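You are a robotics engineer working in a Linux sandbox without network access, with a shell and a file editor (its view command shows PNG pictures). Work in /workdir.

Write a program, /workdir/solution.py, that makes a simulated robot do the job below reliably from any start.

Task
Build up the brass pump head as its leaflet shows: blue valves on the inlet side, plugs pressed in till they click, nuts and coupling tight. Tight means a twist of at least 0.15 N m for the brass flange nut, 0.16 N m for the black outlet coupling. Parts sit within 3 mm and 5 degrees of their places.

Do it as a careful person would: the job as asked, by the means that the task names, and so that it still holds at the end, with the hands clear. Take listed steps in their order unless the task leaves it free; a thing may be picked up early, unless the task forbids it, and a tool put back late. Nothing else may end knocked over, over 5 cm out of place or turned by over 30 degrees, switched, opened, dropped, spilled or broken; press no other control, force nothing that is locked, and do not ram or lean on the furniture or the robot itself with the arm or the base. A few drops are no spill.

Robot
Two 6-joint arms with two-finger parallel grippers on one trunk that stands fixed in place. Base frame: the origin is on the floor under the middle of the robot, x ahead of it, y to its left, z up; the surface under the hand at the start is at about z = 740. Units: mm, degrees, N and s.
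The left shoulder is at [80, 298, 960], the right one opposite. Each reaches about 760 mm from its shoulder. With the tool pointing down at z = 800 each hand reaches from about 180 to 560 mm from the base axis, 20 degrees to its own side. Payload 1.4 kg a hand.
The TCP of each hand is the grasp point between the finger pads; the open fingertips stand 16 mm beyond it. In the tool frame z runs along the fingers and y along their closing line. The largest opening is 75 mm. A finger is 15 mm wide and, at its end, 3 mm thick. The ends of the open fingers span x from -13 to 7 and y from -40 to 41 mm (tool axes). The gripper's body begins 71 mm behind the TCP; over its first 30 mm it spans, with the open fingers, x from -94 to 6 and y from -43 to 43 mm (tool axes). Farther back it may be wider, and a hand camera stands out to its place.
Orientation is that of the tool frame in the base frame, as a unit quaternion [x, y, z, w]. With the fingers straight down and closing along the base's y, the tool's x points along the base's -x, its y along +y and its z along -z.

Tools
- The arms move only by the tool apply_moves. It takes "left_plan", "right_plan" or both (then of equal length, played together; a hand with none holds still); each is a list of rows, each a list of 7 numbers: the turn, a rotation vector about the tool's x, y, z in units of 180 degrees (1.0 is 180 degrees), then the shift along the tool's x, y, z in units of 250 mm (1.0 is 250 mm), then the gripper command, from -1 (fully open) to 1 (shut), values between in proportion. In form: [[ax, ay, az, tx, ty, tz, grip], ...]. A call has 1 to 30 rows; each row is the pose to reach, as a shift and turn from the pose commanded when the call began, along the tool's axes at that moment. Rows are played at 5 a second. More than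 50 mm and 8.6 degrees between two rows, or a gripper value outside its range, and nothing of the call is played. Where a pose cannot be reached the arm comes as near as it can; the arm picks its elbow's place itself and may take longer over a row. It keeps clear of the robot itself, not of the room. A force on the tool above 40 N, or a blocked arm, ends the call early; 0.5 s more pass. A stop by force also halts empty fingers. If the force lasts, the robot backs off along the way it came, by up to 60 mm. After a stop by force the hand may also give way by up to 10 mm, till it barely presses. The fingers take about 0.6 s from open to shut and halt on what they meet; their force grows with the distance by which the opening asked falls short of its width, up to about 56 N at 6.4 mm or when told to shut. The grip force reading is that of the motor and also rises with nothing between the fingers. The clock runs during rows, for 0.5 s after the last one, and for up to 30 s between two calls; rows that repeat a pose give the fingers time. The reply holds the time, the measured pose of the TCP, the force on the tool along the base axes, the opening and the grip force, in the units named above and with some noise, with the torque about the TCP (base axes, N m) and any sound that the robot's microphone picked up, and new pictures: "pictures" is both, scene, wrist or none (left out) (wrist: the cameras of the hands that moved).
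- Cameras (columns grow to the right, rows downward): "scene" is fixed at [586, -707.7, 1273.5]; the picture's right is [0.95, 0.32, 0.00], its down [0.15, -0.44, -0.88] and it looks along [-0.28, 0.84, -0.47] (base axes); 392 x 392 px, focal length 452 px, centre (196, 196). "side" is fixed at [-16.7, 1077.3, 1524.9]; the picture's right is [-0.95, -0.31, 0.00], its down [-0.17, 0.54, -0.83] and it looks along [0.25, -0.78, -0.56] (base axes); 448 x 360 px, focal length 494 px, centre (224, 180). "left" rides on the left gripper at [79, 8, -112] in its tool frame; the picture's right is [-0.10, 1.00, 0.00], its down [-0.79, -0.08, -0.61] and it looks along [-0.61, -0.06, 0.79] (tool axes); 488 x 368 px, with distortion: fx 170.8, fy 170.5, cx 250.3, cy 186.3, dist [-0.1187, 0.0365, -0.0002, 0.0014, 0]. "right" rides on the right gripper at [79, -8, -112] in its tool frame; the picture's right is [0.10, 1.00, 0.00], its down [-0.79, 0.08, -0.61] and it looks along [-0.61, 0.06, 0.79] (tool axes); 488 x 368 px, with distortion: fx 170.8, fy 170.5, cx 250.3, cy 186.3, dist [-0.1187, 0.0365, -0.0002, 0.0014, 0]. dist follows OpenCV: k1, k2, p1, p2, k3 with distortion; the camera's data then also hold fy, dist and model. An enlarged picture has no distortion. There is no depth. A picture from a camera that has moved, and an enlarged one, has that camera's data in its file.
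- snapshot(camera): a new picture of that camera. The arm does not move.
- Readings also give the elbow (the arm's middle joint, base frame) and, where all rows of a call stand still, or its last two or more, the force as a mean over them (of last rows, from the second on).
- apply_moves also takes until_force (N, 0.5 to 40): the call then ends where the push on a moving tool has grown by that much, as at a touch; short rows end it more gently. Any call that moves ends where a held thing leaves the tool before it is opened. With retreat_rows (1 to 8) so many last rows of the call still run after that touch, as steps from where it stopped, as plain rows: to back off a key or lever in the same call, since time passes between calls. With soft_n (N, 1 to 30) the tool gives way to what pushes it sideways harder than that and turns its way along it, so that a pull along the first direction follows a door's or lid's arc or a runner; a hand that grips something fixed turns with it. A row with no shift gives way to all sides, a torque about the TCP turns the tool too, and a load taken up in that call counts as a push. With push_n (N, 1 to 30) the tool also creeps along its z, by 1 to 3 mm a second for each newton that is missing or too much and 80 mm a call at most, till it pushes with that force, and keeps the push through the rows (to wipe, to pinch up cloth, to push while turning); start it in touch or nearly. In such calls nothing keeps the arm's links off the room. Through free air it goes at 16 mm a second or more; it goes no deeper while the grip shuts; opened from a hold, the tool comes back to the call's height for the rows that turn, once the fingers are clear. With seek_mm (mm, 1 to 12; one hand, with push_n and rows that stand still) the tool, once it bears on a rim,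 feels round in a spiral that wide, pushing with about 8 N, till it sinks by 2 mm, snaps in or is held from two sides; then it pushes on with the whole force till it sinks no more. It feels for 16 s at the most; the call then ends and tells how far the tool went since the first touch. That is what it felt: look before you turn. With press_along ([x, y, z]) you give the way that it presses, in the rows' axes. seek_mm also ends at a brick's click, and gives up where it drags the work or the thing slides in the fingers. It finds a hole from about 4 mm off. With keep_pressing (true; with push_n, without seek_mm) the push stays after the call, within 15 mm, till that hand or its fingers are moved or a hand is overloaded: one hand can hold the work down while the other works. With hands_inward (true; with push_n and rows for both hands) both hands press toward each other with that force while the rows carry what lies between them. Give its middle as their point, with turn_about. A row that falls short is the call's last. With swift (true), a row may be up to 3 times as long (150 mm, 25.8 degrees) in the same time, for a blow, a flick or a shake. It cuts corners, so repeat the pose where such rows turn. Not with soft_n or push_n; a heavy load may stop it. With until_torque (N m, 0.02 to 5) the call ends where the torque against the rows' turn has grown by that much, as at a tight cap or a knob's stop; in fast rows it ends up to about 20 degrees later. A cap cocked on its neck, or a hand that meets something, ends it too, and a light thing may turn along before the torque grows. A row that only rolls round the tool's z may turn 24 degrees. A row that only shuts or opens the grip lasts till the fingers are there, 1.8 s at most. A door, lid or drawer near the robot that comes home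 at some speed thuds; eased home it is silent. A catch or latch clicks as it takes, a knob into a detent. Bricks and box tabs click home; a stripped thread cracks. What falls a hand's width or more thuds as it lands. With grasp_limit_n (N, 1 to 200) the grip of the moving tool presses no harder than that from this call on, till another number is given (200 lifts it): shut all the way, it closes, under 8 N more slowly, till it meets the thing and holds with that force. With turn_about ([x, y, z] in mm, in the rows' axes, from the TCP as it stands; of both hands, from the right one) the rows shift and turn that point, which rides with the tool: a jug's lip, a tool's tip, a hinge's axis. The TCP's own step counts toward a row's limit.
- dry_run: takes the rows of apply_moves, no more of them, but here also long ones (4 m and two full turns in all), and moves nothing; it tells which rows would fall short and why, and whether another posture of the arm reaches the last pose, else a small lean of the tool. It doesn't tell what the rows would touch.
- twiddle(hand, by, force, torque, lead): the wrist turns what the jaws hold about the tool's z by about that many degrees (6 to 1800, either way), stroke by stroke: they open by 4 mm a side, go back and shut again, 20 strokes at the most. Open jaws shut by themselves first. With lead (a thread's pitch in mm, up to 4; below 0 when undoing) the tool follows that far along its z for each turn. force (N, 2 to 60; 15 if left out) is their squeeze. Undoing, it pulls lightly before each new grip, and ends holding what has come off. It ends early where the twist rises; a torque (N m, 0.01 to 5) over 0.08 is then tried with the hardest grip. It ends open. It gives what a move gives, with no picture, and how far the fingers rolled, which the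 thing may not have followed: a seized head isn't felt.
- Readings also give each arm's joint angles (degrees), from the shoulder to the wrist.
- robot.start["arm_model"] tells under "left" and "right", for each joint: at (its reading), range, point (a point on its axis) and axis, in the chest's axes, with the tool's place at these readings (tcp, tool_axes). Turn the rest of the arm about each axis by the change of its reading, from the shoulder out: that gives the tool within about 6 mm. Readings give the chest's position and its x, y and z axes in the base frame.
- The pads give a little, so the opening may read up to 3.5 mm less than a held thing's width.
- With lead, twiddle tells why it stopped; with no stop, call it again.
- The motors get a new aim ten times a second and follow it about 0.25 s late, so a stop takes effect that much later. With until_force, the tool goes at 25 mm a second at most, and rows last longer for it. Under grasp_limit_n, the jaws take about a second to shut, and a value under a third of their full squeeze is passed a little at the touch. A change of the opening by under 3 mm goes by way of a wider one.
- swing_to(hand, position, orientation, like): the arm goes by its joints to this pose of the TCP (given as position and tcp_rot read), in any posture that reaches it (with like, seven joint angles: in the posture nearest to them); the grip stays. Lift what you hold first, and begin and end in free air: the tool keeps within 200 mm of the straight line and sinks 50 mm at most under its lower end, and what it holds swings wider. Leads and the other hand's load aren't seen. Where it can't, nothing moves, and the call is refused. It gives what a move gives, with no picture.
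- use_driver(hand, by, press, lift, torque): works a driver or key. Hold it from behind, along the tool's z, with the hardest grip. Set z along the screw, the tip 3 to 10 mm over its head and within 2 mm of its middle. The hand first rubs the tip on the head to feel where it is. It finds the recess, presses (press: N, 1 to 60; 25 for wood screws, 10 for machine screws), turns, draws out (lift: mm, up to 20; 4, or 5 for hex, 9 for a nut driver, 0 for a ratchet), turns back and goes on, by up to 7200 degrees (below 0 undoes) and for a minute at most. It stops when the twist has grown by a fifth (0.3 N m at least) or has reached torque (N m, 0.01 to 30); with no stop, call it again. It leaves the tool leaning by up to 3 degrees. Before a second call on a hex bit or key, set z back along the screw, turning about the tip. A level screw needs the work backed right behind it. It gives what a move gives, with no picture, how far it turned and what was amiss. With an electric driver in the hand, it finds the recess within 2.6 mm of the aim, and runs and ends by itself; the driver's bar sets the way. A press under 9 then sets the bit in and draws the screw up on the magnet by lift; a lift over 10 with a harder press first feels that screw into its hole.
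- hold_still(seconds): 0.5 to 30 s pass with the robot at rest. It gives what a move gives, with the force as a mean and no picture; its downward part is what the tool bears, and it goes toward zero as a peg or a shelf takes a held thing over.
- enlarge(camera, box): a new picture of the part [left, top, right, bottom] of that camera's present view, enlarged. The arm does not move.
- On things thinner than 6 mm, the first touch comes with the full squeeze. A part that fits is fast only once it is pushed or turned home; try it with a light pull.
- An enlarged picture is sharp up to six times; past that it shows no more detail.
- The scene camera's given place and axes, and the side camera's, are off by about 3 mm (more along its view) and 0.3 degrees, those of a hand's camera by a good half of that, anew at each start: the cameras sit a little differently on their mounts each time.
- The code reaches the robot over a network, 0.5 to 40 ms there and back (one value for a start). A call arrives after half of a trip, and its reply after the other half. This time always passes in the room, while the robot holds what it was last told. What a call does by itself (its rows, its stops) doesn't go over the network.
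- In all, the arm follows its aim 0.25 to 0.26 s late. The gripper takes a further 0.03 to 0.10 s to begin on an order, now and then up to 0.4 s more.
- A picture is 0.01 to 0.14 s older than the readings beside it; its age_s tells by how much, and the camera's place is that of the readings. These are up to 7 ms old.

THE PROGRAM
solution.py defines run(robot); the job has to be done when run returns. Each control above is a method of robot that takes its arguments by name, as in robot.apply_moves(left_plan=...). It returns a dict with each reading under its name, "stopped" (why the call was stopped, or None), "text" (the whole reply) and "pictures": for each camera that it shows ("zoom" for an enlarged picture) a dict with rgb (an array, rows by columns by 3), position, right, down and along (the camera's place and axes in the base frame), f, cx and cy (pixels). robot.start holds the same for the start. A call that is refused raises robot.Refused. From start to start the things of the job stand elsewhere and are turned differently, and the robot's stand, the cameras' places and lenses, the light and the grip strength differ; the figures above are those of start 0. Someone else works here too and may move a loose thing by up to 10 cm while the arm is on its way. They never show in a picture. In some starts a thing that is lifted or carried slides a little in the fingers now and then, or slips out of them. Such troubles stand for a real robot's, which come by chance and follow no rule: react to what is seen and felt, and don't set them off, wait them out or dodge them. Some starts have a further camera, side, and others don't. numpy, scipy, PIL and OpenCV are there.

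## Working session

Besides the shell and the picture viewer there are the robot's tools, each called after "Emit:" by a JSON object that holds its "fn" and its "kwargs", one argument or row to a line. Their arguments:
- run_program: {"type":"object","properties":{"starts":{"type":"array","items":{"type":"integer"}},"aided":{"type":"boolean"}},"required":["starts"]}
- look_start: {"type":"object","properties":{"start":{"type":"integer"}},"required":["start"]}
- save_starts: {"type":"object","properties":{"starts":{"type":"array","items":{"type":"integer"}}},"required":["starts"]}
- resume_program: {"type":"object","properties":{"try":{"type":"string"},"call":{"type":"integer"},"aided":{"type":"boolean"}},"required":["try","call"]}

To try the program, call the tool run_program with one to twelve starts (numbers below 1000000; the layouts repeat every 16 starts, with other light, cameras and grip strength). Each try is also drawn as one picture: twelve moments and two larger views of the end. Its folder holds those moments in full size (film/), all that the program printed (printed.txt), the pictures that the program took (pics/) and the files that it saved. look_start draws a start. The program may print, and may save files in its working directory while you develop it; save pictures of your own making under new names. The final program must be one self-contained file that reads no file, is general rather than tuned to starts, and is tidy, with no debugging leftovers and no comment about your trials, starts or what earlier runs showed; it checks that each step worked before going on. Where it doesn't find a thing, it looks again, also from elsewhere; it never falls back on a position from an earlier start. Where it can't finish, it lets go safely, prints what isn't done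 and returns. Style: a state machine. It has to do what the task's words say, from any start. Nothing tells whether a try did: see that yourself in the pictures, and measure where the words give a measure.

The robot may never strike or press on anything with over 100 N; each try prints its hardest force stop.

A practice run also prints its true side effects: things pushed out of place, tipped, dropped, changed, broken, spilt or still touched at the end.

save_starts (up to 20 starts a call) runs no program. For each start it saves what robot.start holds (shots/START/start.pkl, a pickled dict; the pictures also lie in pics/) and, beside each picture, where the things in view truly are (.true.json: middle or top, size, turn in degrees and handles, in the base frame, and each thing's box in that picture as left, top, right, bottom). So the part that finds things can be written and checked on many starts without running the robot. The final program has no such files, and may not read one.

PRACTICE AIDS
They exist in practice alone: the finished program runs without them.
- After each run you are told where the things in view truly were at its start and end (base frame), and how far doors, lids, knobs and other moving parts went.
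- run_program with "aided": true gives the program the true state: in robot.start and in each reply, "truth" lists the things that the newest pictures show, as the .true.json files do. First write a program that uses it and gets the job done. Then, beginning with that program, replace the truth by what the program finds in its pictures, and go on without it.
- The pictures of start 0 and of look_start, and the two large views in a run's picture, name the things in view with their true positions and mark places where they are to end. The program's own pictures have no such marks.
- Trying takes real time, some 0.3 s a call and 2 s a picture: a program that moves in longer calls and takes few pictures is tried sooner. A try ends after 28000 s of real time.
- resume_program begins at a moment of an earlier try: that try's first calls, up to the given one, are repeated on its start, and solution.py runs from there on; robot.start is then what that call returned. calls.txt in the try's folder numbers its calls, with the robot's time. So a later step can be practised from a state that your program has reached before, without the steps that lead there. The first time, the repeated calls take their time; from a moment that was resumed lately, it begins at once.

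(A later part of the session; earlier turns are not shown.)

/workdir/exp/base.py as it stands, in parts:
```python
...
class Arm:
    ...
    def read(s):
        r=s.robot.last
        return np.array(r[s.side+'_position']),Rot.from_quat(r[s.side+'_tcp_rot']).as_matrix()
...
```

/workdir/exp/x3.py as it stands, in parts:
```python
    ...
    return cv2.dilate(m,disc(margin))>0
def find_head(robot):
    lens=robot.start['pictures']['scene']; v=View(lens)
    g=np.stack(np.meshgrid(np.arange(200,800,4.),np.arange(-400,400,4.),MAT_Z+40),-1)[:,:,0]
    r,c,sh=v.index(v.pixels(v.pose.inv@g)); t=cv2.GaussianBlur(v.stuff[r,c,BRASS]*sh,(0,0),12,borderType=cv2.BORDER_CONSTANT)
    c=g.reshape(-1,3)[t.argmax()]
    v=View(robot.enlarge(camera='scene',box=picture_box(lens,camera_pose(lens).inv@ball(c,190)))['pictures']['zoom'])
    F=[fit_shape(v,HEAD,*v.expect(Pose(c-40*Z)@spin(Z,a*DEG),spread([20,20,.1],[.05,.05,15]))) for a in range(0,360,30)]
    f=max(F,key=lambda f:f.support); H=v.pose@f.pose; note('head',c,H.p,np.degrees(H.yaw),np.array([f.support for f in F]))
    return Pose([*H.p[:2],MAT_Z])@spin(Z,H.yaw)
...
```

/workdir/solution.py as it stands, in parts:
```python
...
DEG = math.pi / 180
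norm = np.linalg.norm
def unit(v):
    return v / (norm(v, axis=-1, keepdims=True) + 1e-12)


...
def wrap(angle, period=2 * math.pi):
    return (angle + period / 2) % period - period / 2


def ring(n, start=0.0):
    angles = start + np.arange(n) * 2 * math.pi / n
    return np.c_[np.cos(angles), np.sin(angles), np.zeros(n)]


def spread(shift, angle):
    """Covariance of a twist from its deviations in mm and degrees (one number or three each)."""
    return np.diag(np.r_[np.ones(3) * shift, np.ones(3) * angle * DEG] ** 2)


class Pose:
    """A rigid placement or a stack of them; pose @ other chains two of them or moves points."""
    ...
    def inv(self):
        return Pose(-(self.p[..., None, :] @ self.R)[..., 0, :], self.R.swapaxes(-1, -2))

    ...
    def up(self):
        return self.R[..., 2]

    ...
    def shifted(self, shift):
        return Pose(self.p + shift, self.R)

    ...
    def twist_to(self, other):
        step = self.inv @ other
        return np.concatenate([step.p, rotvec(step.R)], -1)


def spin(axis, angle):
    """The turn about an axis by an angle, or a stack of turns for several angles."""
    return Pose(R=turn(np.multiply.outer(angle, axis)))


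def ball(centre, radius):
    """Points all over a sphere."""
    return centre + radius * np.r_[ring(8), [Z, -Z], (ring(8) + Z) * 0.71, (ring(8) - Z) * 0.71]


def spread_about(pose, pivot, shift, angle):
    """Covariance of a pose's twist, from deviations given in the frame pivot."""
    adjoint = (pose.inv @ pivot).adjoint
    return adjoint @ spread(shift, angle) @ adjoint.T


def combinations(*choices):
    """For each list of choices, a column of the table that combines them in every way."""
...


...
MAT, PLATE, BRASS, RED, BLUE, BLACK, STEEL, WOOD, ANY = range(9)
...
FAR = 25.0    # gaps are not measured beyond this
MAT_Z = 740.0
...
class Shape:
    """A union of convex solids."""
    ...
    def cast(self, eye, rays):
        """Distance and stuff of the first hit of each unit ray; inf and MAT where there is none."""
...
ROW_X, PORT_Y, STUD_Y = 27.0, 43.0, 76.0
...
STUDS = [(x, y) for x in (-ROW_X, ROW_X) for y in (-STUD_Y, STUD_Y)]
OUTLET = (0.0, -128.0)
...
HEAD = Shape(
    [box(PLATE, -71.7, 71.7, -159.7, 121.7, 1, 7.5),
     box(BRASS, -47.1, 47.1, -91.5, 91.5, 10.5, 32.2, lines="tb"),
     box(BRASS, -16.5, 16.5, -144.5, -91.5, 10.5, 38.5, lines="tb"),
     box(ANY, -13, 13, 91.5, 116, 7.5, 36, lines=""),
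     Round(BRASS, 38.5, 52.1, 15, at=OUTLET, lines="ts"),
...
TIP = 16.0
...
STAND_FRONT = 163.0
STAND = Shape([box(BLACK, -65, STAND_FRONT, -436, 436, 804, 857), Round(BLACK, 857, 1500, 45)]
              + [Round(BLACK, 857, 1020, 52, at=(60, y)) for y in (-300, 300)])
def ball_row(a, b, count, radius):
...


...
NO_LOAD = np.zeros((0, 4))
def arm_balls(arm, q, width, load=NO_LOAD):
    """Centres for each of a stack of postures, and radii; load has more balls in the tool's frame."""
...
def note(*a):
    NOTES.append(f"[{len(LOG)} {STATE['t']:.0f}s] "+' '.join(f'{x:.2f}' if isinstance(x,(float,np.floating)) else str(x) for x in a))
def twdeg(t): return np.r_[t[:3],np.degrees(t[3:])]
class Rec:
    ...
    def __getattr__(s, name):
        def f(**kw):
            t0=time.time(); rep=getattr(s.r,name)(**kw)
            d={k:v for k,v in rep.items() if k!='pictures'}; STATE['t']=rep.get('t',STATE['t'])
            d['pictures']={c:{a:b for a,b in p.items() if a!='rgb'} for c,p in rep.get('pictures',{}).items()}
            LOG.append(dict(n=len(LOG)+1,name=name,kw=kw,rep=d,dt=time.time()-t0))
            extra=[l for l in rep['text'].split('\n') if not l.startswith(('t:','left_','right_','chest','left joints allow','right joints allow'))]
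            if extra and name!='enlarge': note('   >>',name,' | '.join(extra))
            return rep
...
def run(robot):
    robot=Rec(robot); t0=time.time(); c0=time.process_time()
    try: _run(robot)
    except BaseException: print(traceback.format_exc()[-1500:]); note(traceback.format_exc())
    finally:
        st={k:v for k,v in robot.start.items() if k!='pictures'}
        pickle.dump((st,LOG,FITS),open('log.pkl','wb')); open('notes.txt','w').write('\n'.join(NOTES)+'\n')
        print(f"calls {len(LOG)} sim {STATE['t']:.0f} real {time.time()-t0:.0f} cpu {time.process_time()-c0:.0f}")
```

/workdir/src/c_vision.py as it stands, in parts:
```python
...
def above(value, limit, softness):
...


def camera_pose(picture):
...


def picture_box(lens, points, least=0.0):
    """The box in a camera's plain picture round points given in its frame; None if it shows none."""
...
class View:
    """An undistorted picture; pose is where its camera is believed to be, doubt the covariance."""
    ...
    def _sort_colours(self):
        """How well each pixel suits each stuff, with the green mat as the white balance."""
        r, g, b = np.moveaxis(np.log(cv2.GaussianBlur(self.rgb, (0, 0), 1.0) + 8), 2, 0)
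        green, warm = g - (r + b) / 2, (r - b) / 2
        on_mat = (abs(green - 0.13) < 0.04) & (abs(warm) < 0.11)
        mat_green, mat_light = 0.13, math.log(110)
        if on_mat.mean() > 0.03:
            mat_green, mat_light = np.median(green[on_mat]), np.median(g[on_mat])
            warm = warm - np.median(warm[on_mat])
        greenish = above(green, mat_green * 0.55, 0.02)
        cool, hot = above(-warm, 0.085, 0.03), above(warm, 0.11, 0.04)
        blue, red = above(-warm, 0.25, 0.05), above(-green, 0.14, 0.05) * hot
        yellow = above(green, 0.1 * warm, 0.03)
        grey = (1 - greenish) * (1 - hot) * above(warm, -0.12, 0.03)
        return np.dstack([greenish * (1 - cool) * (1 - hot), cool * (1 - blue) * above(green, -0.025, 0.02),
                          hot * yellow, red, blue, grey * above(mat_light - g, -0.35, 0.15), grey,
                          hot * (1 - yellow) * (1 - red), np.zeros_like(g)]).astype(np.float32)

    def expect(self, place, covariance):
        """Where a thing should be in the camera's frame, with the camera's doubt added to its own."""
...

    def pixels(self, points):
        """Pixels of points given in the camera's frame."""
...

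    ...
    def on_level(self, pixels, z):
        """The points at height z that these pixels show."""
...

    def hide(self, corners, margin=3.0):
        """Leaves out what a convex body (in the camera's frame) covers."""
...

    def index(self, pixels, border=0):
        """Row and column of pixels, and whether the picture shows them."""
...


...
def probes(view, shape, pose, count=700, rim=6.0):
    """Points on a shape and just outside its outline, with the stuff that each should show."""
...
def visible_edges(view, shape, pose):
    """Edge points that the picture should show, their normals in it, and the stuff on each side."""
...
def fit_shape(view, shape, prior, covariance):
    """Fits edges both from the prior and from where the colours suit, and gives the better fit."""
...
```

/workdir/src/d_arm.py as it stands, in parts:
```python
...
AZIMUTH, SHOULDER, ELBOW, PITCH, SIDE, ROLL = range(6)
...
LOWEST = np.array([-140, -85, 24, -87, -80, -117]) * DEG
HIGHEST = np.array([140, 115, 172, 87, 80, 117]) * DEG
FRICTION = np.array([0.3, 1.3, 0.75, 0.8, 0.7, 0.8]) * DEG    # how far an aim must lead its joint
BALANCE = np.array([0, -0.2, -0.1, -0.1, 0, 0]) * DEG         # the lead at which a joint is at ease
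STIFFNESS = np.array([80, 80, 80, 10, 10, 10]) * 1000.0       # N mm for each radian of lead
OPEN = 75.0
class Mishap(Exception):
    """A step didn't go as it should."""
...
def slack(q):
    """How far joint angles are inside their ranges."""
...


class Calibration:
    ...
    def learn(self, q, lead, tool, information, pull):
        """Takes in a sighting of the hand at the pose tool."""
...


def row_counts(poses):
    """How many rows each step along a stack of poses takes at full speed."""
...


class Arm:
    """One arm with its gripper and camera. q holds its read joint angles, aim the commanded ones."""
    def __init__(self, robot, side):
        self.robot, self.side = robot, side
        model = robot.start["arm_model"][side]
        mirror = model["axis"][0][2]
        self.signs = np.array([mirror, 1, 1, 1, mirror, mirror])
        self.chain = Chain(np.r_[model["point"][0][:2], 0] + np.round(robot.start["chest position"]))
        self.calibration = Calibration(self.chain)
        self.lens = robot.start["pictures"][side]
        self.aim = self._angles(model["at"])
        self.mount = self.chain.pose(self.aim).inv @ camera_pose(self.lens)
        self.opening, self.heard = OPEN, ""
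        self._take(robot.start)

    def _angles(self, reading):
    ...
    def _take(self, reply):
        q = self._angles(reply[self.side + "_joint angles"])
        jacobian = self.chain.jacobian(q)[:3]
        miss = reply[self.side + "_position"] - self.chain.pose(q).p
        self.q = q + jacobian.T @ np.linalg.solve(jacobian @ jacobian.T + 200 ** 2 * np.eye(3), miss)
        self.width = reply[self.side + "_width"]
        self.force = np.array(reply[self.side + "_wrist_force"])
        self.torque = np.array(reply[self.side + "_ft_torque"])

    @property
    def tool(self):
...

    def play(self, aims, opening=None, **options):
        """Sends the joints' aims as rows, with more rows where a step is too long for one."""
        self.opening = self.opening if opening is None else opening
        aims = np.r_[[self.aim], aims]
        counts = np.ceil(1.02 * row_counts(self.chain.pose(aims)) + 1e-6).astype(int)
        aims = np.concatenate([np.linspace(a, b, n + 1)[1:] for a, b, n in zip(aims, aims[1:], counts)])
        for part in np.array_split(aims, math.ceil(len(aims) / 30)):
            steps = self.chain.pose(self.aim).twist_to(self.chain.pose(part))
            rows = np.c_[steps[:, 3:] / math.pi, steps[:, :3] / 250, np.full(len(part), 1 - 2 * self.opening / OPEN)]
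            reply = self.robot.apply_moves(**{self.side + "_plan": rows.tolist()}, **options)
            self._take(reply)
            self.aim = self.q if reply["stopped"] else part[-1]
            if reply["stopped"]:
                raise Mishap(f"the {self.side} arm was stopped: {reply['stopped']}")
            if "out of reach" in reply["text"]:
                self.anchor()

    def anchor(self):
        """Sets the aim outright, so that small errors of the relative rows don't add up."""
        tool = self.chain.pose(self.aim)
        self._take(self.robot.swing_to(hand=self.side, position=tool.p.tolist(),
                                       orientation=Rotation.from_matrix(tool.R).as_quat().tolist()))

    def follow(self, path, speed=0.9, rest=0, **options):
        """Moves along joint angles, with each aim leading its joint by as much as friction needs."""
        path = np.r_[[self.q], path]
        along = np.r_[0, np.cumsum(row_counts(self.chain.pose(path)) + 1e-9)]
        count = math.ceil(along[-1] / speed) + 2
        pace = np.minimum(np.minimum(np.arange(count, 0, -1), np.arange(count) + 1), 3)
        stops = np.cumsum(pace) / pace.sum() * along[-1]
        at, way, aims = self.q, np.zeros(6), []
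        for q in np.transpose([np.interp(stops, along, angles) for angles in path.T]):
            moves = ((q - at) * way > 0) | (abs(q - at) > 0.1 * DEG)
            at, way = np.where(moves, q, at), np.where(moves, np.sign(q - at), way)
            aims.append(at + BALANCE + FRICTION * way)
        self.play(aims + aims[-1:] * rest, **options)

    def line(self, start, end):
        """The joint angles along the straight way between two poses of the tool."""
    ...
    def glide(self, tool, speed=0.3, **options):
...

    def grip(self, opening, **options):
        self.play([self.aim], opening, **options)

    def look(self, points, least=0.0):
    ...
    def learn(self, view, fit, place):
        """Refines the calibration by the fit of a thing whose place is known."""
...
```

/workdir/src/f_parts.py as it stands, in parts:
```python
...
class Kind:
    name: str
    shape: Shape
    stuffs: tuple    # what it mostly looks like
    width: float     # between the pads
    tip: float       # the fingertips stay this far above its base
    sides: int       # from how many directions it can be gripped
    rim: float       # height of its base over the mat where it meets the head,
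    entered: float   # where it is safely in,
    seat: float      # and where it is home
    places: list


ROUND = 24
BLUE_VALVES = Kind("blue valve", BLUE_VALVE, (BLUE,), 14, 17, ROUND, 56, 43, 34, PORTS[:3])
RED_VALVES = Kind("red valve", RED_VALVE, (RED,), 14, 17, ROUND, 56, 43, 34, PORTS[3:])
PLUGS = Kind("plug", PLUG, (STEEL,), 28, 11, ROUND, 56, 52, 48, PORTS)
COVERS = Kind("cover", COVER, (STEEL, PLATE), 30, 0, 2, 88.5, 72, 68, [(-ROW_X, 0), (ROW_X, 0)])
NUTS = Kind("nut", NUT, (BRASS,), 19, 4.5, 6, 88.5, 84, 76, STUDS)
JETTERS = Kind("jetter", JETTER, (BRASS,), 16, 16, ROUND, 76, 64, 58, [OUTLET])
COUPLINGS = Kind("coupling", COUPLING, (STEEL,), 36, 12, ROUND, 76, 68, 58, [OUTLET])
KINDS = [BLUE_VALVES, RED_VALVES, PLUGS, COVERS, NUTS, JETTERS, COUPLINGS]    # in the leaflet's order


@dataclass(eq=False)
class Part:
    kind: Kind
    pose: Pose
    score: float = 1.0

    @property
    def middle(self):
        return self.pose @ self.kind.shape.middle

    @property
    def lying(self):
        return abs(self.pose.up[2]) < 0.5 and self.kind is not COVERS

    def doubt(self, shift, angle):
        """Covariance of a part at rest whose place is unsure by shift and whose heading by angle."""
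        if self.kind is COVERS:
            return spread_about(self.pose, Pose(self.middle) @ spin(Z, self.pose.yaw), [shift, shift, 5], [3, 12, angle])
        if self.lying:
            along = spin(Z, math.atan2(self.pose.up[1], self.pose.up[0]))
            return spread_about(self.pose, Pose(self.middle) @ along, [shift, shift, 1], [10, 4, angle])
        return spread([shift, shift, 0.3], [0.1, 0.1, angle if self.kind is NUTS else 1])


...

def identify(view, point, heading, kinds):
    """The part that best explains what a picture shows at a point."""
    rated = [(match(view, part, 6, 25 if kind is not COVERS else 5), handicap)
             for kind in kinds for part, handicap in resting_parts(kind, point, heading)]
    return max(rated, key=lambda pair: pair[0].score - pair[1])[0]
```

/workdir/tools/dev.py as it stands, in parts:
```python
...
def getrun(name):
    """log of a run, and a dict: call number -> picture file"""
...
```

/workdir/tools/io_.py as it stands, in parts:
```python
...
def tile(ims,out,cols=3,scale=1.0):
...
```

```bash
cd /workdir && cut -c1-330 runs/013_*/notes.txt
```

```text
[4 9s] -90 0 0 230 [-64.  39. 103.  37.   0.  26.] 22.92 every row is in reach
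[5 9s] -90 0 0 215 [-66.  38. 105.  36.   0.  24.] 7.93 left hand would fall short: row 3 (row 3: the arm would meet the robot's body; short by 12.0 mm and 0.0 degrees; no clear posture reaches the last pose from here; it does with the tool turned by [0.0, 15.0, 0.0] degrees about the base axes)
[6 9s] -90 0 0 205 [-67.  38. 107.  36.   0.  23.] -2.06 left hand would fall short: row 3 (row 3: the arm would meet the robot's body; short by 22.0 mm and 0.0 degrees; no clear posture reaches the last pose from here; it does with the tool turned by [0.0, 30.0, 0.0] degrees about the base axes)
[7 9s] -90 0 0 195 [-69.  37. 108.  35.   0.  21.] -12.05 left hand would fall short: row 3 (row 3: the arm would meet the robot's body; short by 32.0 mm and 0.0 degrees; no clear posture reaches the last pose from here)
[8 9s] -90 0 0 185 [-70.  36. 109.  35.   0.  20.] -22.05 left hand would fall short: row 3 (row 3: the arm would meet the robot's body; short by 42.0 mm and 0.0 degrees; no clear posture reaches the last pose from here)
[9 9s] -90 0 0 170 [-72.  36. 110.  34.   0.  18.] -32.73 left hand would fall short: row 3 (row 3: the arm would meet the robot's body; short by 57.0 mm and 0.0 degrees; no clear posture reaches the last pose from here)
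[10 9s] -90 0 0 150 [-75.  35. 112.  33.   0.  15.] -32.77 left hand would fall short: row 3 (row 3: the arm would meet the robot's body; short by 77.0 mm and 0.0 degrees; no clear posture reaches the last pose from here)
[13 13s] 0 0 0 230 [-54.  37. 108.  35.  -0. -54.] 17.60 every row is in reach
[14 13s] 0 0 0 215 [-56.  36. 111.  34.  -0. -56.] 17.65 every row is in reach
[15 13s] 0 0 0 205 [-58.  35. 112.  33.  -0. -58.] 17.68 every row is in reach
[16 13s] 0 0 0 195 [-59.  34. 114.  33.  -0. -59.] 17.70 every row is in reach
[17 13s] 0 0 0 185 [-61.  33. 115.  32.  -0. -61.] 15.01 every row is in reach
[18 13s] 0 0 0 170 [-63.  32. 117.  31.  -0. -63.] 0.01 every row is in reach
[19 13s] 0 0 0 150 [-66.  31. 119.  30.  -0. -66.] -19.98 left hand would fall short: row 3 (row 3: the arm would meet the robot's body; short by 23.0 mm and 0.0 degrees; no clear posture reaches the last pose from here)
[22 15s] 0 -15 0 230 [-50.  46.  96.  48.  11. -49.] 25.00 every row is in reach
[23 15s] 0 -15 0 215 [-51.  44. 100.  46.  12. -50.] 25.00 every row is in reach
[24 15s] 0 -15 0 205 [-52.  43. 102.  44.  12. -51.] 25.00 every row is in reach
[25 15s] 0 -15 0 195 [-54.  42. 104.  43.  12. -53.] 25.00 every row is in reach
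[26 15s] 0 -15 0 185 [-55.  41. 106.  42.  12. -54.] 25.00 every row is in reach
[27 15s] 0 -15 0 170 [-57.  40. 108.  40.  13. -56.] 11.29 every row is in reach
[28 15s] 0 -15 0 150 [-60.  38. 112.  38.  13. -59.] -8.18 left hand would fall short: row 3 (row 3: the arm would meet the robot's body; short by 13.0 mm and 0.0 degrees; no clear posture reaches the last pose from here; it does with the tool turned by [0.0, 30.0, 0.0] degrees about the base axes)
[31 20s] -90 0 45 230 [-81.  40. 118.  13. -44.  12.] -46.06 left hand would fall short: row 2, 3 (row 2: the arm would meet the robot's body; short by 7.0 mm and 0.0 degrees; no clear posture reaches the last pose from here)
[32 20s] -90 0 45 215 [-84.  40. 118.  16. -45.   9.] -46.03 left hand would fall short: row 2, 3 (row 2: the arm would meet the robot's body; short by 7.0 mm and 0.0 degrees; no clear posture reaches the last pose from here)
[33 20s] -90 0 45 205 [-85.  40. 117.  18. -45.   6.] -46.01 left hand would fall short: row 2, 3 (row 2: the arm would meet the robot's body; short by 7.0 mm and 0.0 degrees; no clear posture reaches the last pose from here)
[34 20s] -90 0 45 195 [-87.  41. 117.  19. -45.   4.] -46.00 left hand would fall short: row 2, 3 (row 2: the arm would meet the robot's body; short by 7.0 mm and 0.0 degrees; no clear posture reaches the last pose from here)
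[35 20s] -90 0 45 185 [-89.  41. 116.  21. -45.   2.] -45.99 left hand would fall short: row 2, 3 (row 2: the arm would meet the robot's body; short by 7.0 mm and 0.0 degrees; no clear posture reaches the last pose from here)
[36 20s] -90 0 45 170 [-91.  41. 116.  24. -45.  -2.] -45.99 left hand would fall short: row 2, 3 (row 2: the arm would meet the robot's body; short by 7.0 mm and 0.0 degrees; no clear posture reaches the last pose from here)
[37 20s] -90 0 45 150 [-95.  42. 114.  28. -45.  -6.] -47.64 left hand would fall short: row 2, 3 (row 2: the arm would meet the robot's body; short by 7.0 mm and 0.0 degrees; no clear posture reaches the last pose from here)
[40 22s] -90 0 -45 230 [-50.  68.  63.  82.  33.  50.] 25.00 left hand would fall short: row 1, 2, 3 (row 1: joint 4 at its end (1 is at the shoulder); short by 6.0 mm and 23.0 degrees; another posture of the arm reaches the last pose)
[41 22s] -90 0 -45 215 [-52.  65.  69.  78.  34.  48.] 25.00 left hand would fall short: row 1, 2 (row 1: joint 4 at its end (1 is at the shoulder); short by 6.0 mm and 23.0 degrees; another posture of the arm reaches the last pose)
[42 22s] -90 0 -45 205 [-53.  63.  72.  76.  34.  47.] 25.00 left hand would fall short: row 1, 2 (row 1: joint 4 at its end (1 is at the shoulder); short by 6.0 mm and 23.0 degrees; another posture of the arm reaches the last pose)
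[43 22s] -90 0 -45 195 [-54.  62.  75.  74.  35.  46.] 25.00 left hand would fall short: row 1, 2 (row 1: joint 4 at its end (1 is at the shoulder); short by 6.0 mm and 23.0 degrees; no clear posture reaches the last pose from here; it does with the tool turned by [-8.0, 11.0, 8.0] degrees about the base axes)
[44 22s] -90 0 -45 185 [-55.  61.  78.  72.  35.  45.] 16.36 left hand would fall short: row 1, 2, 3 (row 1: joint 4 at its end (1 is at the shoulder); short by 6.0 mm and 23.0 degrees; no clear posture reaches the last pose from here)
[45 22s] -90 0 -45 170 [-57.  59.  82.  69.  36.  43.] 4.03 left hand would fall short: row 1, 2, 3 (row 1: joint 4 at its end (1 is at the shoulder); short by 6.0 mm and 23.0 degrees; no clear posture reaches the last pose from here)
[46 22s] -90 0 -45 150 [-59.  56.  86.  65.  37.  40.] -11.14 left hand would fall short: row 1, 2, 3 (row 1: joint 4 at its end (1 is at the shoulder); short by 6.0 mm and 23.0 degrees; no clear posture reaches the last pose from here)
[46 22s] dict_keys(['stopped', 'text', 'left hand would fall short', 'pictures'])
```

```bash
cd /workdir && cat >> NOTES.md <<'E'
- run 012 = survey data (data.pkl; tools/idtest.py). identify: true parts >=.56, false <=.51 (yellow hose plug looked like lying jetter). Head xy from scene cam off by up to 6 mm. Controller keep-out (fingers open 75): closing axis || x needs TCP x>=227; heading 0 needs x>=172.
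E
python3 - <<'E'
p='src/c_vision.py'; s=open(p).read()
s=s.replace('''        grey = (1''','''        paint = above(green, 0.65 * warm, 0.03) * above(warm, 0.35, 0.05) * above(g, mat_light + 0.1, 0.1)
        grey = (1''')
s=s.replace("hot * yellow, red, blue, grey * above(mat_light - g, -0.35, 0.15), grey,\n                          hot","hot * yellow * (1 - paint), red, blue, grey * above(mat_light - g, -0.35, 0.15),\n                          grey, hot")
open(p,'w').write(s)

p='src/d_arm.py'; s=open(p).read()
s=s.replace('''        self.opening, self.heard = OPEN, ""
''','''        self.opening, self.heard = OPEN, ""
        self.rest = np.array([math.copysign(50, self.chain.foot[1]), 0, 100, 75, 0, 0]) * DEG
''')
s=s.replace('''        self.torque = np.array(reply[self.side + "_ft_torque"])
''','''        self.torque = np.array(reply[self.side + "_ft_torque"])
        self.heard += str(reply.get("heard", ""))
''')
a=s.index("    def play(self"); b=s.index("    def follow(self")
s=s[:a]+'''    def play(self, aims, opening=None, **options):
        """Sends the joints' aims as rows; tells whether a stop that was asked for ended them."""
        self.opening = self.opening if opening is None else opening
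        aims = np.r_[[self.aim], aims]
        counts = np.ceil(1.02 * row_counts(self.chain.pose(aims)) + 1e-6).astype(int)
        aims = np.concatenate([np.linspace(a, b, n + 1)[1:] for a, b, n in zip(aims, aims[1:], counts)])
        for part in np.array_split(aims, math.ceil(len(aims) / 30)):
            steps = self.chain.pose(self.aim).twist_to(self.chain.pose(part))
            rows = np.c_[steps[:, 3:] / math.pi, steps[:, :3] / 250, np.full(len(part), 1 - 2 * self.opening / OPEN)]
            reply = self.robot.apply_moves(**{self.side + "_plan": rows.tolist()}, **options)
            self._take(reply)
            self.aim = part[-1]
            if reply["stopped"] or "out of reach" in reply["text"]:
                self.aim = self.q + BALANCE
                self.anchor()
            if reply["stopped"] and "until_torque" not in options:
                raise Mishap(f"the {self.side} arm was stopped: {reply['stopped']}")
            if reply["stopped"]:
                return True
        return False

    def anchor(self):
        """Sets the aim outright, for rows count from it and a stop leaves it unknown."""
        tool = self.chain.pose(self.aim)
        self._take(self.robot.swing_to(hand=self.side, position=tool.p.tolist(),
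                                       orientation=Rotation.from_matrix(tool.R).as_quat().tolist()))

    @property
    def eased(self):
        """An aim close to the present one at which no joint is about to slip."""
        return self.q + BALANCE + np.clip(self.aim - self.q - BALANCE, -0.4 * FRICTION, 0.4 * FRICTION)

    def bearing_down(self, q, point, force):
        """The aim at which a point of the tool presses down with a force."""
        torques = self.chain.jacobian(q, point)[2] * -force
        return q + BALANCE + torques / STIFFNESS + FRICTION * (np.arange(6) == SHOULDER)

'''+s[b:]
s=s.replace('''    def grip(self, opening, **options):
        self.play([self.aim], opening, **options)
''','''    def grip(self, opening, limit=200):
        self.play([self.eased])
        self.play([self.aim], opening, grasp_limit_n=limit)
''')
open(p,'w').write(s)

p='src/f_parts.py'; s=open(p).read()
s=s.replace('''    places: list

''','''    places: list
    twist: float = 0.0    # N m at which it is tight, if it is screwed on

    @property
    def widest(self):
        return np.ptp(self.shape.corners[:, 0])

    def load(self, held):
        """Balls round the part where the hand holds it."""
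        radius = math.hypot(self.widest, self.shape.height) / 2
        reach = Y * max(self.shape.corners[:, 1].max() - radius, 0)
        return ball_row(held @ (self.shape.middle - reach), held @ (self.shape.middle + reach),
                        1 + round(2 * reach[1] / radius), radius)

''',1)
s=s.replace("84, 76, STUDS)","84, 76, STUDS, 0.15)").replace("68, 58, [OUTLET])","68, 58, [OUTLET], 0.16)")
s=s.replace('''    def doubt(self''','''    @property
    def heading(self):
        axis = self.pose.up if self.lying else self.pose.R[:, 0]
        return math.atan2(axis[1], axis[0])

    def doubt(self''')
a=s.index("        if self.kind is COVERS:\n            return spread_about"); b=s.index("        return spread([shift")
s=s[:a]+'''        pivot = Pose(self.middle) @ spin(Z, self.heading)
        if self.kind is COVERS:
            return spread_about(self.pose, pivot, [shift, shift, 4], [3, 8, angle])
        if self.lying:
            return spread_about(self.pose, pivot, [shift, shift, 1], [10, 4, angle])
'''+s[b:]
open(p,'w').write(s)
E
cat > src/g_bench.py <<'E'
# ----------------------------------------------------------------------------------------------
# The bench: the head as built so far, the loose parts, and a map of where the mat is clear
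# ----------------------------------------------------------------------------------------------

CELL = 2.0
LIKELY = 0.56    # the score from which a part is believed in


def level_grid(xs, ys, z):
    return np.stack(np.meshgrid(xs, ys, z), -1)[:, :, 0]


GRID = level_grid(np.arange(-400, 400, CELL), np.arange(-500, 500, CELL), 0.0)


def morph(mask, operation, radius):
    disc = cv2.getStructuringElement(cv2.MORPH_ELLIPSE, (2 * round(radius / CELL) + 1,) * 2)
    return cv2.morphologyEx(mask.astype(np.uint8), operation, disc) > 0


def signed_distance(mask):
    outside, inside = (cv2.distanceTransform(m.astype(np.uint8), cv2.DIST_L2, 5) for m in (~mask, mask))
    return CELL * np.clip(outside - inside, -500, 500)


def find_head(robot, camera):
    """The head's pose from the brass that a camera sees; None if it doesn't show there."""
    lens = robot.snapshot(camera=camera)["pictures"][camera]
    view = View(robot.enlarge(camera=camera, box=[0, 0, *lens["rgb"].shape[1::-1]])["pictures"]["zoom"])
    cells = level_grid(np.arange(200, 800, 4.0), np.arange(-500, 500, 4.0), MAT_Z + 40)
    row, column, shown = view.index(view.pixels(view.pose.inv @ cells))
    brass = cv2.GaussianBlur(view.stuff[row, column, BRASS] * shown, (0, 0), 12, borderType=cv2.BORDER_CONSTANT)
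    for _ in range(3):
        peak = cells.reshape(-1, 3)[brass.argmax()]
        brass[norm(cells - peak, axis=2) < 120] = 0
        frame = picture_box(lens, camera_pose(lens).inv @ ball(peak, 190))
        if frame is None:
            continue
        view = View(robot.enlarge(camera=camera, box=frame)["pictures"]["zoom"])
        guesses = (Pose(peak - 40 * Z) @ spin(Z, yaw * DEG) for yaw in range(0, 360, 40))
        fit = max((fit_shape(view, HEAD, *view.expect(guess, spread([20, 20, 0.1], [0.05, 0.05, 15])))
                   for guess in guesses), key=lambda f: f.support)
        if fit.support > 0.62:
            head = view.pose @ fit.pose
            return Pose([*head.p[:2], MAT_Z]) @ spin(Z, head.yaw)
    return None


class Bench:
    def __init__(self, head):
        self.head, self.built, self.parts = head, HEAD, []
        self.clear = (head @ GRID)[..., 0] < STAND_FRONT + 20
        self.to_low = self.to_tall = signed_distance(np.zeros_like(self.clear))

    def seat(self, kind, place):
        return self.head @ Pose([*place, kind.seat])

    def build_in(self, kind, place):
        self.built = Shape(self.built.solids + [s.moved(np.r_[place, kind.seat]) for s in kind.shape.solids])

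    def things(self, but=None):
        return [(STAND, Pose()), (self.built, self.head)] + [(p.kind.shape, p.pose) for p in self.parts if p is not but]

    def sight(self, arm, view):
        """Calibrates the arm on the head as its picture shows it; tells whether that worked."""
        if view is None:
            return False
        fit = fit_shape(view, self.built, *view.expect(self.head, spread(0.05, 0.02)))
        if fit.support < 0.52 or fit.count < 150:
            return False
        arm.learn(view, fit, self.head)
        return True

    def close_view(self, arm, point, radius):
        """An enlarged picture round a point, without what the robot's own stand hides."""
        view = arm.look(ball(point, radius), 60)
        if view is not None:
            ahead = [(x, point[1] + y, 857) for x in (STAND_FRONT - 60, STAND_FRONT) for y in range(-200, 201, 20)]
            ahead = view.pose.inv @ np.array(ahead)
            ahead = ahead[unit(ahead)[:, 2] > 0.2]
            if len(ahead) > 2:
                view.hide(ahead, 0.0)
        return view

    def inspect(self, arm, point, heading, kinds):
        """Looks closely at a point and notes the part that lies there, if any."""
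        view = self.close_view(arm, point, 115 if COVERS in kinds else 42)
        part = view and identify(view, point, heading, kinds)
        if not part or part.score < LIKELY:
            return None
        self.parts = [other for other in self.parts if norm(other.middle - part.middle) > 16] + [part]
        return part

    def _covered(self, view, things):
        """The cells that these things hide in a picture."""
        mask, eye = np.zeros(GRID.shape[:2], np.uint8), self.head.inv @ view.pose.p
        for shape, pose in things:
            for solid in shape.solids:
                corners = self.head.inv @ pose @ solid.corners
                if corners[:, 2].max() < eye[2] - 10:
                    cells = (eye + (corners - eye) * eye[2] / (eye[2] - corners[:, 2:]) - GRID[0, 0]) / CELL
                    cv2.fillConvexPoly(mask, cv2.convexHull(np.rint(cells[:, :2]).astype(np.int32)), 1)
        return morph(mask, cv2.MORPH_DILATE, 4)

    def _gone(self, view, part):
        points, stuff = probes(view, part.kind.shape, view.pose.inv @ part.pose, 200)
        row, column, shown = view.index(view.pixels(view.pose.inv @ part.pose @ points[(stuff != MAT) & (stuff != ANY)]))
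        return (view.stuff[row, column, MAT] * shown).sum() > 0.6 * len(shown)

    def scan(self, arm, centre, radius):
        """Brings the parts and the map up to date round a point."""
        view = self.close_view(arm, centre, radius)
        if view is None:
            return
        self.parts = [p for p in self.parts if norm(p.middle - centre) > radius or not self._gone(view, p)]
        cells = self.head @ GRID
        row, column, shown = view.index(view.pixels(view.pose.inv @ cells))
        stuff = view.stuff[row, column]
        mat = shown & (stuff[..., MAT] > 0.5)
        odd = shown & ~mat & ~self._covered(view, self.things())
        odd &= ~morph(morph(odd, cv2.MORPH_ERODE, 35), cv2.MORPH_DILATE, 39) & (stuff[..., WOOD] < 0.5)
        count, labels = cv2.connectedComponents(morph(odd, cv2.MORPH_OPEN, 4).astype(np.uint8))
        for blob in (labels == k for k in range(1, count)):
            middle, size, angle = cv2.minAreaRect(cells[blob][:, :2].astype(np.float32))
            point = view.on_level(view.pixels(view.pose.inv @ np.r_[middle, MAT_Z]), MAT_Z + 11)
            look = stuff[blob].mean(0)
            kinds = [k for k in KINDS if (k is COVERS) == (max(size) > 110) and look[list(k.stuffs)].sum() > 0.15]
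            if kinds and blob.sum() > 24 and norm(point - centre) < radius:
                self.inspect(arm, point, (angle + 90 * (size[0] > size[1])) * DEG, kinds)
        self.clear |= mat | self._covered(view, self.things()[1:])

    def chart(self):
        """Whatever isn't clear is taken for low clutter, or for a tall, sloping thing where it is wide."""
        tall = morph(morph(~self.clear, cv2.MORPH_OPEN, 35), cv2.MORPH_DILATE, 16) & ~self.clear
        self.to_tall = signed_distance(morph(tall, cv2.MORPH_CLOSE, 25))
        self.to_low = signed_distance(morph(~self.clear, cv2.MORPH_OPEN, 2))

    def clutter(self, points):
        """How far the low and the tall clutter are from points, seen from above."""
        at = np.rint((self.head.inv @ points - GRID[0, 0])[..., 1::-1] / CELL).astype(int)
        at = tuple(np.moveaxis(np.clip(at, 0, np.array(GRID.shape[:2]) - 1), -1, 0))
        return self.to_low[at], self.to_tall[at]

    def gaps(self, centres, radii, but=None):
        """How far each ball of a stack of clouds is from known things, from clutter and from the mat."""
        flat, sizes = centres.reshape(-1, 3), np.tile(radii, len(centres))
        known = np.min([shape.gaps(pose.inv @ flat, sizes) for shape, pose in self.things(but)], 0)
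        height = centres[..., 2] - MAT_Z
        low, tall = self.clutter(centres)
        clutter = np.minimum(np.maximum(low, height - 14), np.maximum(0.85 * tall + 0.53 * height, height - 170))
        return known.reshape(height.shape), np.minimum(clutter - radii, FAR), height - radii
E
cat > src/h_plan.py <<'E'
# ----------------------------------------------------------------------------------------------
# Planning: poses of the tool are tried by the hundred, and rated for reach and room
# ----------------------------------------------------------------------------------------------

PAD = Pose((0, 0, TIP - 5))    # the point between the fingertips that is put on a part
HOVER = 45.0
LEANS = np.array([-36, -24, -12, 0, 10, 20, 30, 40, 50]) * DEG
LIFT = np.array([0, -1, 0, 1, 0, 0])


def tool_turn(heading, lean, side=0.0):
    """The fingers point down, but for a lean towards the heading and one across it."""
    return spin(Z, heading) @ spin(X, side + 0 * lean) @ spin(Y, math.pi - lean)


def dip(lean):
    """How far the fingertips reach below the pad's point."""
    return 7 * abs(np.sin(lean)) + 5 * np.cos(lean)


def upright_grip(kind, heading, lean):
    """The tool's pose on an upright part, counted from the middle of its base."""
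    return Pose(np.multiply.outer(kind.tip + dip(lean), Z)) @ tool_turn(heading, lean) @ PAD.inv


def grips(part):
    """Poses in which the tool can take a part, with a cost for each."""
    kind = part.kind
    if kind is COVERS:
        heading, lean, side, along = combinations(part.heading + np.array([-90, 90]) * DEG, LEANS[2:],
                                                  np.arange(-20, 21, 5) * DEG, (-30, 0, 30))
        turned, pads = tool_turn(heading, lean, side), part.pose @ (kind.shape.middle + np.outer(along, Y))
        askew = np.arcsin(abs(turned.R[:, :, 1] @ part.pose.up))
        short = np.maximum(MAT_Z + 1 + dip(lean) + 22 * abs(np.sin(side)) - pads[:, 2], 0)
        bite = dip(lean) + 4 - short - 15 * np.sin(askew)
        cost = abs(lean) + 8 * askew + abs(along) / 30 + np.maximum(6 - bite, 0)
        return Pose(pads) @ turned @ Pose(np.outer(-short, Z)) @ PAD.inv, cost
    sides = 2 if part.lying else kind.sides
    heading, lean = combinations(part.heading * (sides != ROUND) + np.arange(sides) * 2 * math.pi / sides, LEANS)
    if part.lying:
        point = part.pose @ (Z * min(kind.tip + 7, kind.shape.height - 4))
        height = np.maximum(point[2], MAT_Z + 2 + dip(lean))
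    else:
        point, upright = part.middle, part.pose.up[2] > 0
        height = point[2] - kind.shape.middle[2] + dip(lean) + (kind.tip if upright else max(3, kind.shape.height - 17))
    return Pose(point * (X + Y) + np.outer(height, Z)) @ tool_turn(heading, lean) @ PAD.inv, abs(lean)


def posture_cost(q):
    """Grows towards the ends of the joints' ranges, and above all as the arm comes straight."""
    cost = (2 * np.exp(-slack(q).clip(0) / (6 * DEG)) + 3 * np.exp((35 * DEG - q[..., ELBOW]) / (12 * DEG))
            + q[..., SIDE] ** 2)
    return np.where((slack(q) > 2.5 * DEG) & (q[..., ELBOW] > 33 * DEG), cost, np.inf)


def rate(bench, arm, tools, opening, rises, but=None):
    """The cost of each pose in a stack, also at some heights above it; inf where it can't be had."""
    q = np.array([arm.calibration.joints(tools.shifted(rise * Z)) for rise in rises])
    cost = posture_cost(q).max(0)
    for level in q:
        k = np.flatnonzero(np.isfinite(cost))
        if len(k):
            centres, radii = arm_balls(arm, level[k], opening)
            known, clutter, mat = bench.gaps(centres, radii, but)
            nearest = np.minimum(np.minimum(known, clutter).clip(-5), np.where(radii > 4, mat, FAR).clip(0))
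            cost[k] += (np.sqrt(radii) * np.exp(-nearest / (2 + radii / 8))).sum(1) / 3
            cost[k[(np.minimum(known, mat) < 0.3 + radii / 8).any(1)]] = np.inf
    return cost


def best_landing(bench, arm, kind, held, goals, rise):
    """Of the poses that bring a held part to one of the goals, the best and its cost."""
    tools = goals @ held.inv
    cost = rate(bench, arm, tools, kind.width + 10, (0, rise / 2, rise))
    cost += 0.2 * abs(arm.calibration.joints(tools)[:, ROLL]) + 0.5 * np.arccos(-tools.up[:, 2].clip(-1, 1))
    return tools[cost.argmin()], cost.min()


def best_seating(bench, arm, kind, held, place):
    sides = 2 if kind is COVERS else ROUND
    goals = bench.seat(kind, place) @ spin(Z, np.arange(sides) * 2 * math.pi / sides)
    deepest = kind.seat if kind is PLUGS else kind.entered
    tool, cost = best_landing(bench, arm, kind, held, goals.shifted((deepest - kind.seat) * Z), kind.rim - deepest + 35)
    return tool.shifted((kind.seat - deepest) * Z), cost


@dataclass
class Plan:
    arm: Arm
    part: Part
    tool: Pose
    opening: float
    cost: float


def plan_pick(bench, arms, part, onward):
    """The best way to take a part, where onward(arm, held) is the cost of what follows; or None."""
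    opening, plans = max(part.kind.width, part.kind.widest - 4) + 13, []
    tools, own_cost = grips(part)
    for arm in arms:
        cost = own_cost + rate(bench, arm, tools, opening, (0, 15, HOVER), part)
        cost += 0.5 * np.sqrt(abs(arm.calibration.joints(tools.shifted(HOVER * Z)) - arm.q).max(1))
        tried = set()
        for k in np.argsort(cost)[:np.isfinite(cost).sum()]:
            held = tools[k].inv @ part.pose
            hold = tuple(np.round(held.up, 1))
            if hold not in tried and all(cost[k] < plan.cost for plan in plans):
                tried.add(hold)
                plans.append(Plan(arm, part, tools[k], opening, cost[k] + onward(arm, held)))
    return min((plan for plan in plans if math.isfinite(plan.cost)), key=lambda plan: plan.cost, default=None)


def plan_strokes(bench, arms, kind, place):
    """The arm, the lean and the first and last heading for the longest clockwise strokes on a part."""
    step, options = 5 * DEG, []
    for arm in arms:
        base = bench.seat(kind, place).p
        outward = math.atan2(*(base - arm.chain.foot)[1::-1])
        headings = outward + np.arange(26, -27, -1) * step
        for lean in LEANS[LEANS >= 0]:
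            tools = Pose(base) @ upright_grip(kind, headings, lean + 0 * headings)
            cost = rate(bench, arm, tools, kind.widest + 9, (0, kind.entered - kind.seat, 30))
            for length in (6, 12, 18, 24, 36) if kind.sides == ROUND else (12, 24, 36):
                spans = np.lib.stride_tricks.sliding_window_view(cost, length + 1).mean(1)
                first = spans.argmin()
                options.append((spans[first] + 2 * lean + 40 / length + 0.3 * norm(arm.q - arm.rest > 0.5) * -1,
                                arm, lean, headings[first], headings[first + length]))
    cost, *best = min(options, key=lambda option: option[0])
    if not math.isfinite(cost):
        raise Mishap(f"there is no room to turn the {kind.name}")
    return best


def lookout(bench, arm, point):
    """The cost and the posture of looking down on a point of the mat from well above all things."""
    heading, lean = combinations(np.arange(-90, 91, 15) * DEG, np.arange(-10, 51, 5) * DEG)
    outward = math.atan2(*(point - arm.chain.foot)[1::-1])
    tools = Pose(point) @ tool_turn(outward + heading, lean) @ Pose(np.outer(-215 / np.cos(lean), Z) - 20 * X)
    cost = rate(bench, arm, tools, OPEN, (0,)) / 4 + abs(lean) + 0.2 * abs(heading)
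    return cost.min(), arm.calibration.joints(tools[cost.argmin()])


def travel(bench, arm, goal, load=NO_LOAD):
    """Goes to a posture over the lowest arch that keeps clear."""
    share = np.linspace(0, 1, 41)[:, None]
    direct = arm.q + (goal - arm.q) * share ** 2 * (3 - 2 * share)
    best, least = None, -6.0
    for lift in np.array([0, 3, 6, 10, 15, 20, 27, 35, 45]) * DEG:
        path = np.clip(direct + lift * LIFT * np.sin(math.pi * share).clip(0) ** 0.7, LOWEST + 2 * DEG, HIGHEST - 2 * DEG)
        gaps = np.min(bench.gaps(*arm_balls(arm, path, max(arm.width, arm.opening), load)), 0)
        spare = (gaps - np.minimum(np.minimum(gaps[0] + 80 * share, gaps[-1] + 80 - 80 * share) - 4, 16)).min()
        if spare > least:
            best, least = path, spare
        if spare >= 0:
            break
    if best is None:
        raise Mishap(f"the {arm.side} arm finds no clear way")
    arm.follow(best, rest=1)
E
cat > src/i_skills.py <<'E'
# ----------------------------------------------------------------------------------------------
# Fine work with soft, sticky joints
# ----------------------------------------------------------------------------------------------


def landing_error(arm, held, goal, span):
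    """By how much a held part would miss its goal if the shoulder alone lowered it.

    Gives the miss in x, in y and by its heading at the distance span, and how it changes with each joint.
    """
    part = arm.tool @ held
    jacobian = arm.chain.jacobian(arm.q, held.p)
    sinking = np.eye(3) - np.outer(jacobian[:3, SHOULDER], Z) / jacobian[2, SHOULDER]
    return (np.r_[(sinking @ (part.p - goal.p))[:2], span * wrap(part.yaw - goal.yaw, math.pi)],
            np.r_[(sinking @ jacobian[:3])[:2], span * jacobian[5:]])


def trim(arm, held, goal, span, tolerance):
    """Steers a held part over its goal with the wrist.

    A joint that has come to rest jumps when it is nudged, so each one backs off and comes up anew.
    """
    joints = np.array([PITCH, SIDE, ROLL] if span else [PITCH, SIDE])
    lead = np.where(abs(arm.aim - arm.q - BALANCE) > 0.45 * FRICTION, arm.aim - arm.q, BALANCE + 0.8 * FRICTION)
    for _ in range(5):
        miss, change = landing_error(arm, held, goal, span)
        note("  trim", miss, np.degrees(arm.aim - arm.q))
        if norm(miss) < tolerance:
            return
        step = np.zeros(6)
        step[joints] = -np.linalg.lstsq(change[:, joints], miss, rcond=None)[0]
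        moved = abs(step) * norm(change, axis=0) > 0.5 * tolerance
        aim = np.where(moved, arm.q + step + lead, arm.eased)
        back = moved * (2 * (lead - BALANCE) + np.sign(lead - BALANCE) * (abs(step) + 1.0 * DEG))
        arm.play(aim - np.outer([1, 1, 0.3, 0.15, 0, 0], back))
        lead = np.where(moved, arm.aim - arm.q, lead)


def sink(arm, point, depth):
    """Lowers a point of the tool by the shoulder alone, or raises it, while friction holds the rest."""
    start = arm.eased
    start[SHOULDER] = arm.q[SHOULDER] + BALANCE[SHOULDER] + math.copysign(FRICTION[SHOULDER], depth)
    end = start.copy()
    end[SHOULDER] -= depth / arm.chain.jacobian(arm.q, point)[2, SHOULDER]
    arm.play(np.linspace(start, end, 4))


def stroke(arm, pivot, angle, descent, **options):
    """Turns the tool clockwise about the upright through pivot, bearing down lightly as it descends."""
    share = np.linspace(0, 1, math.ceil(angle / (7.5 * DEG)) + 1)
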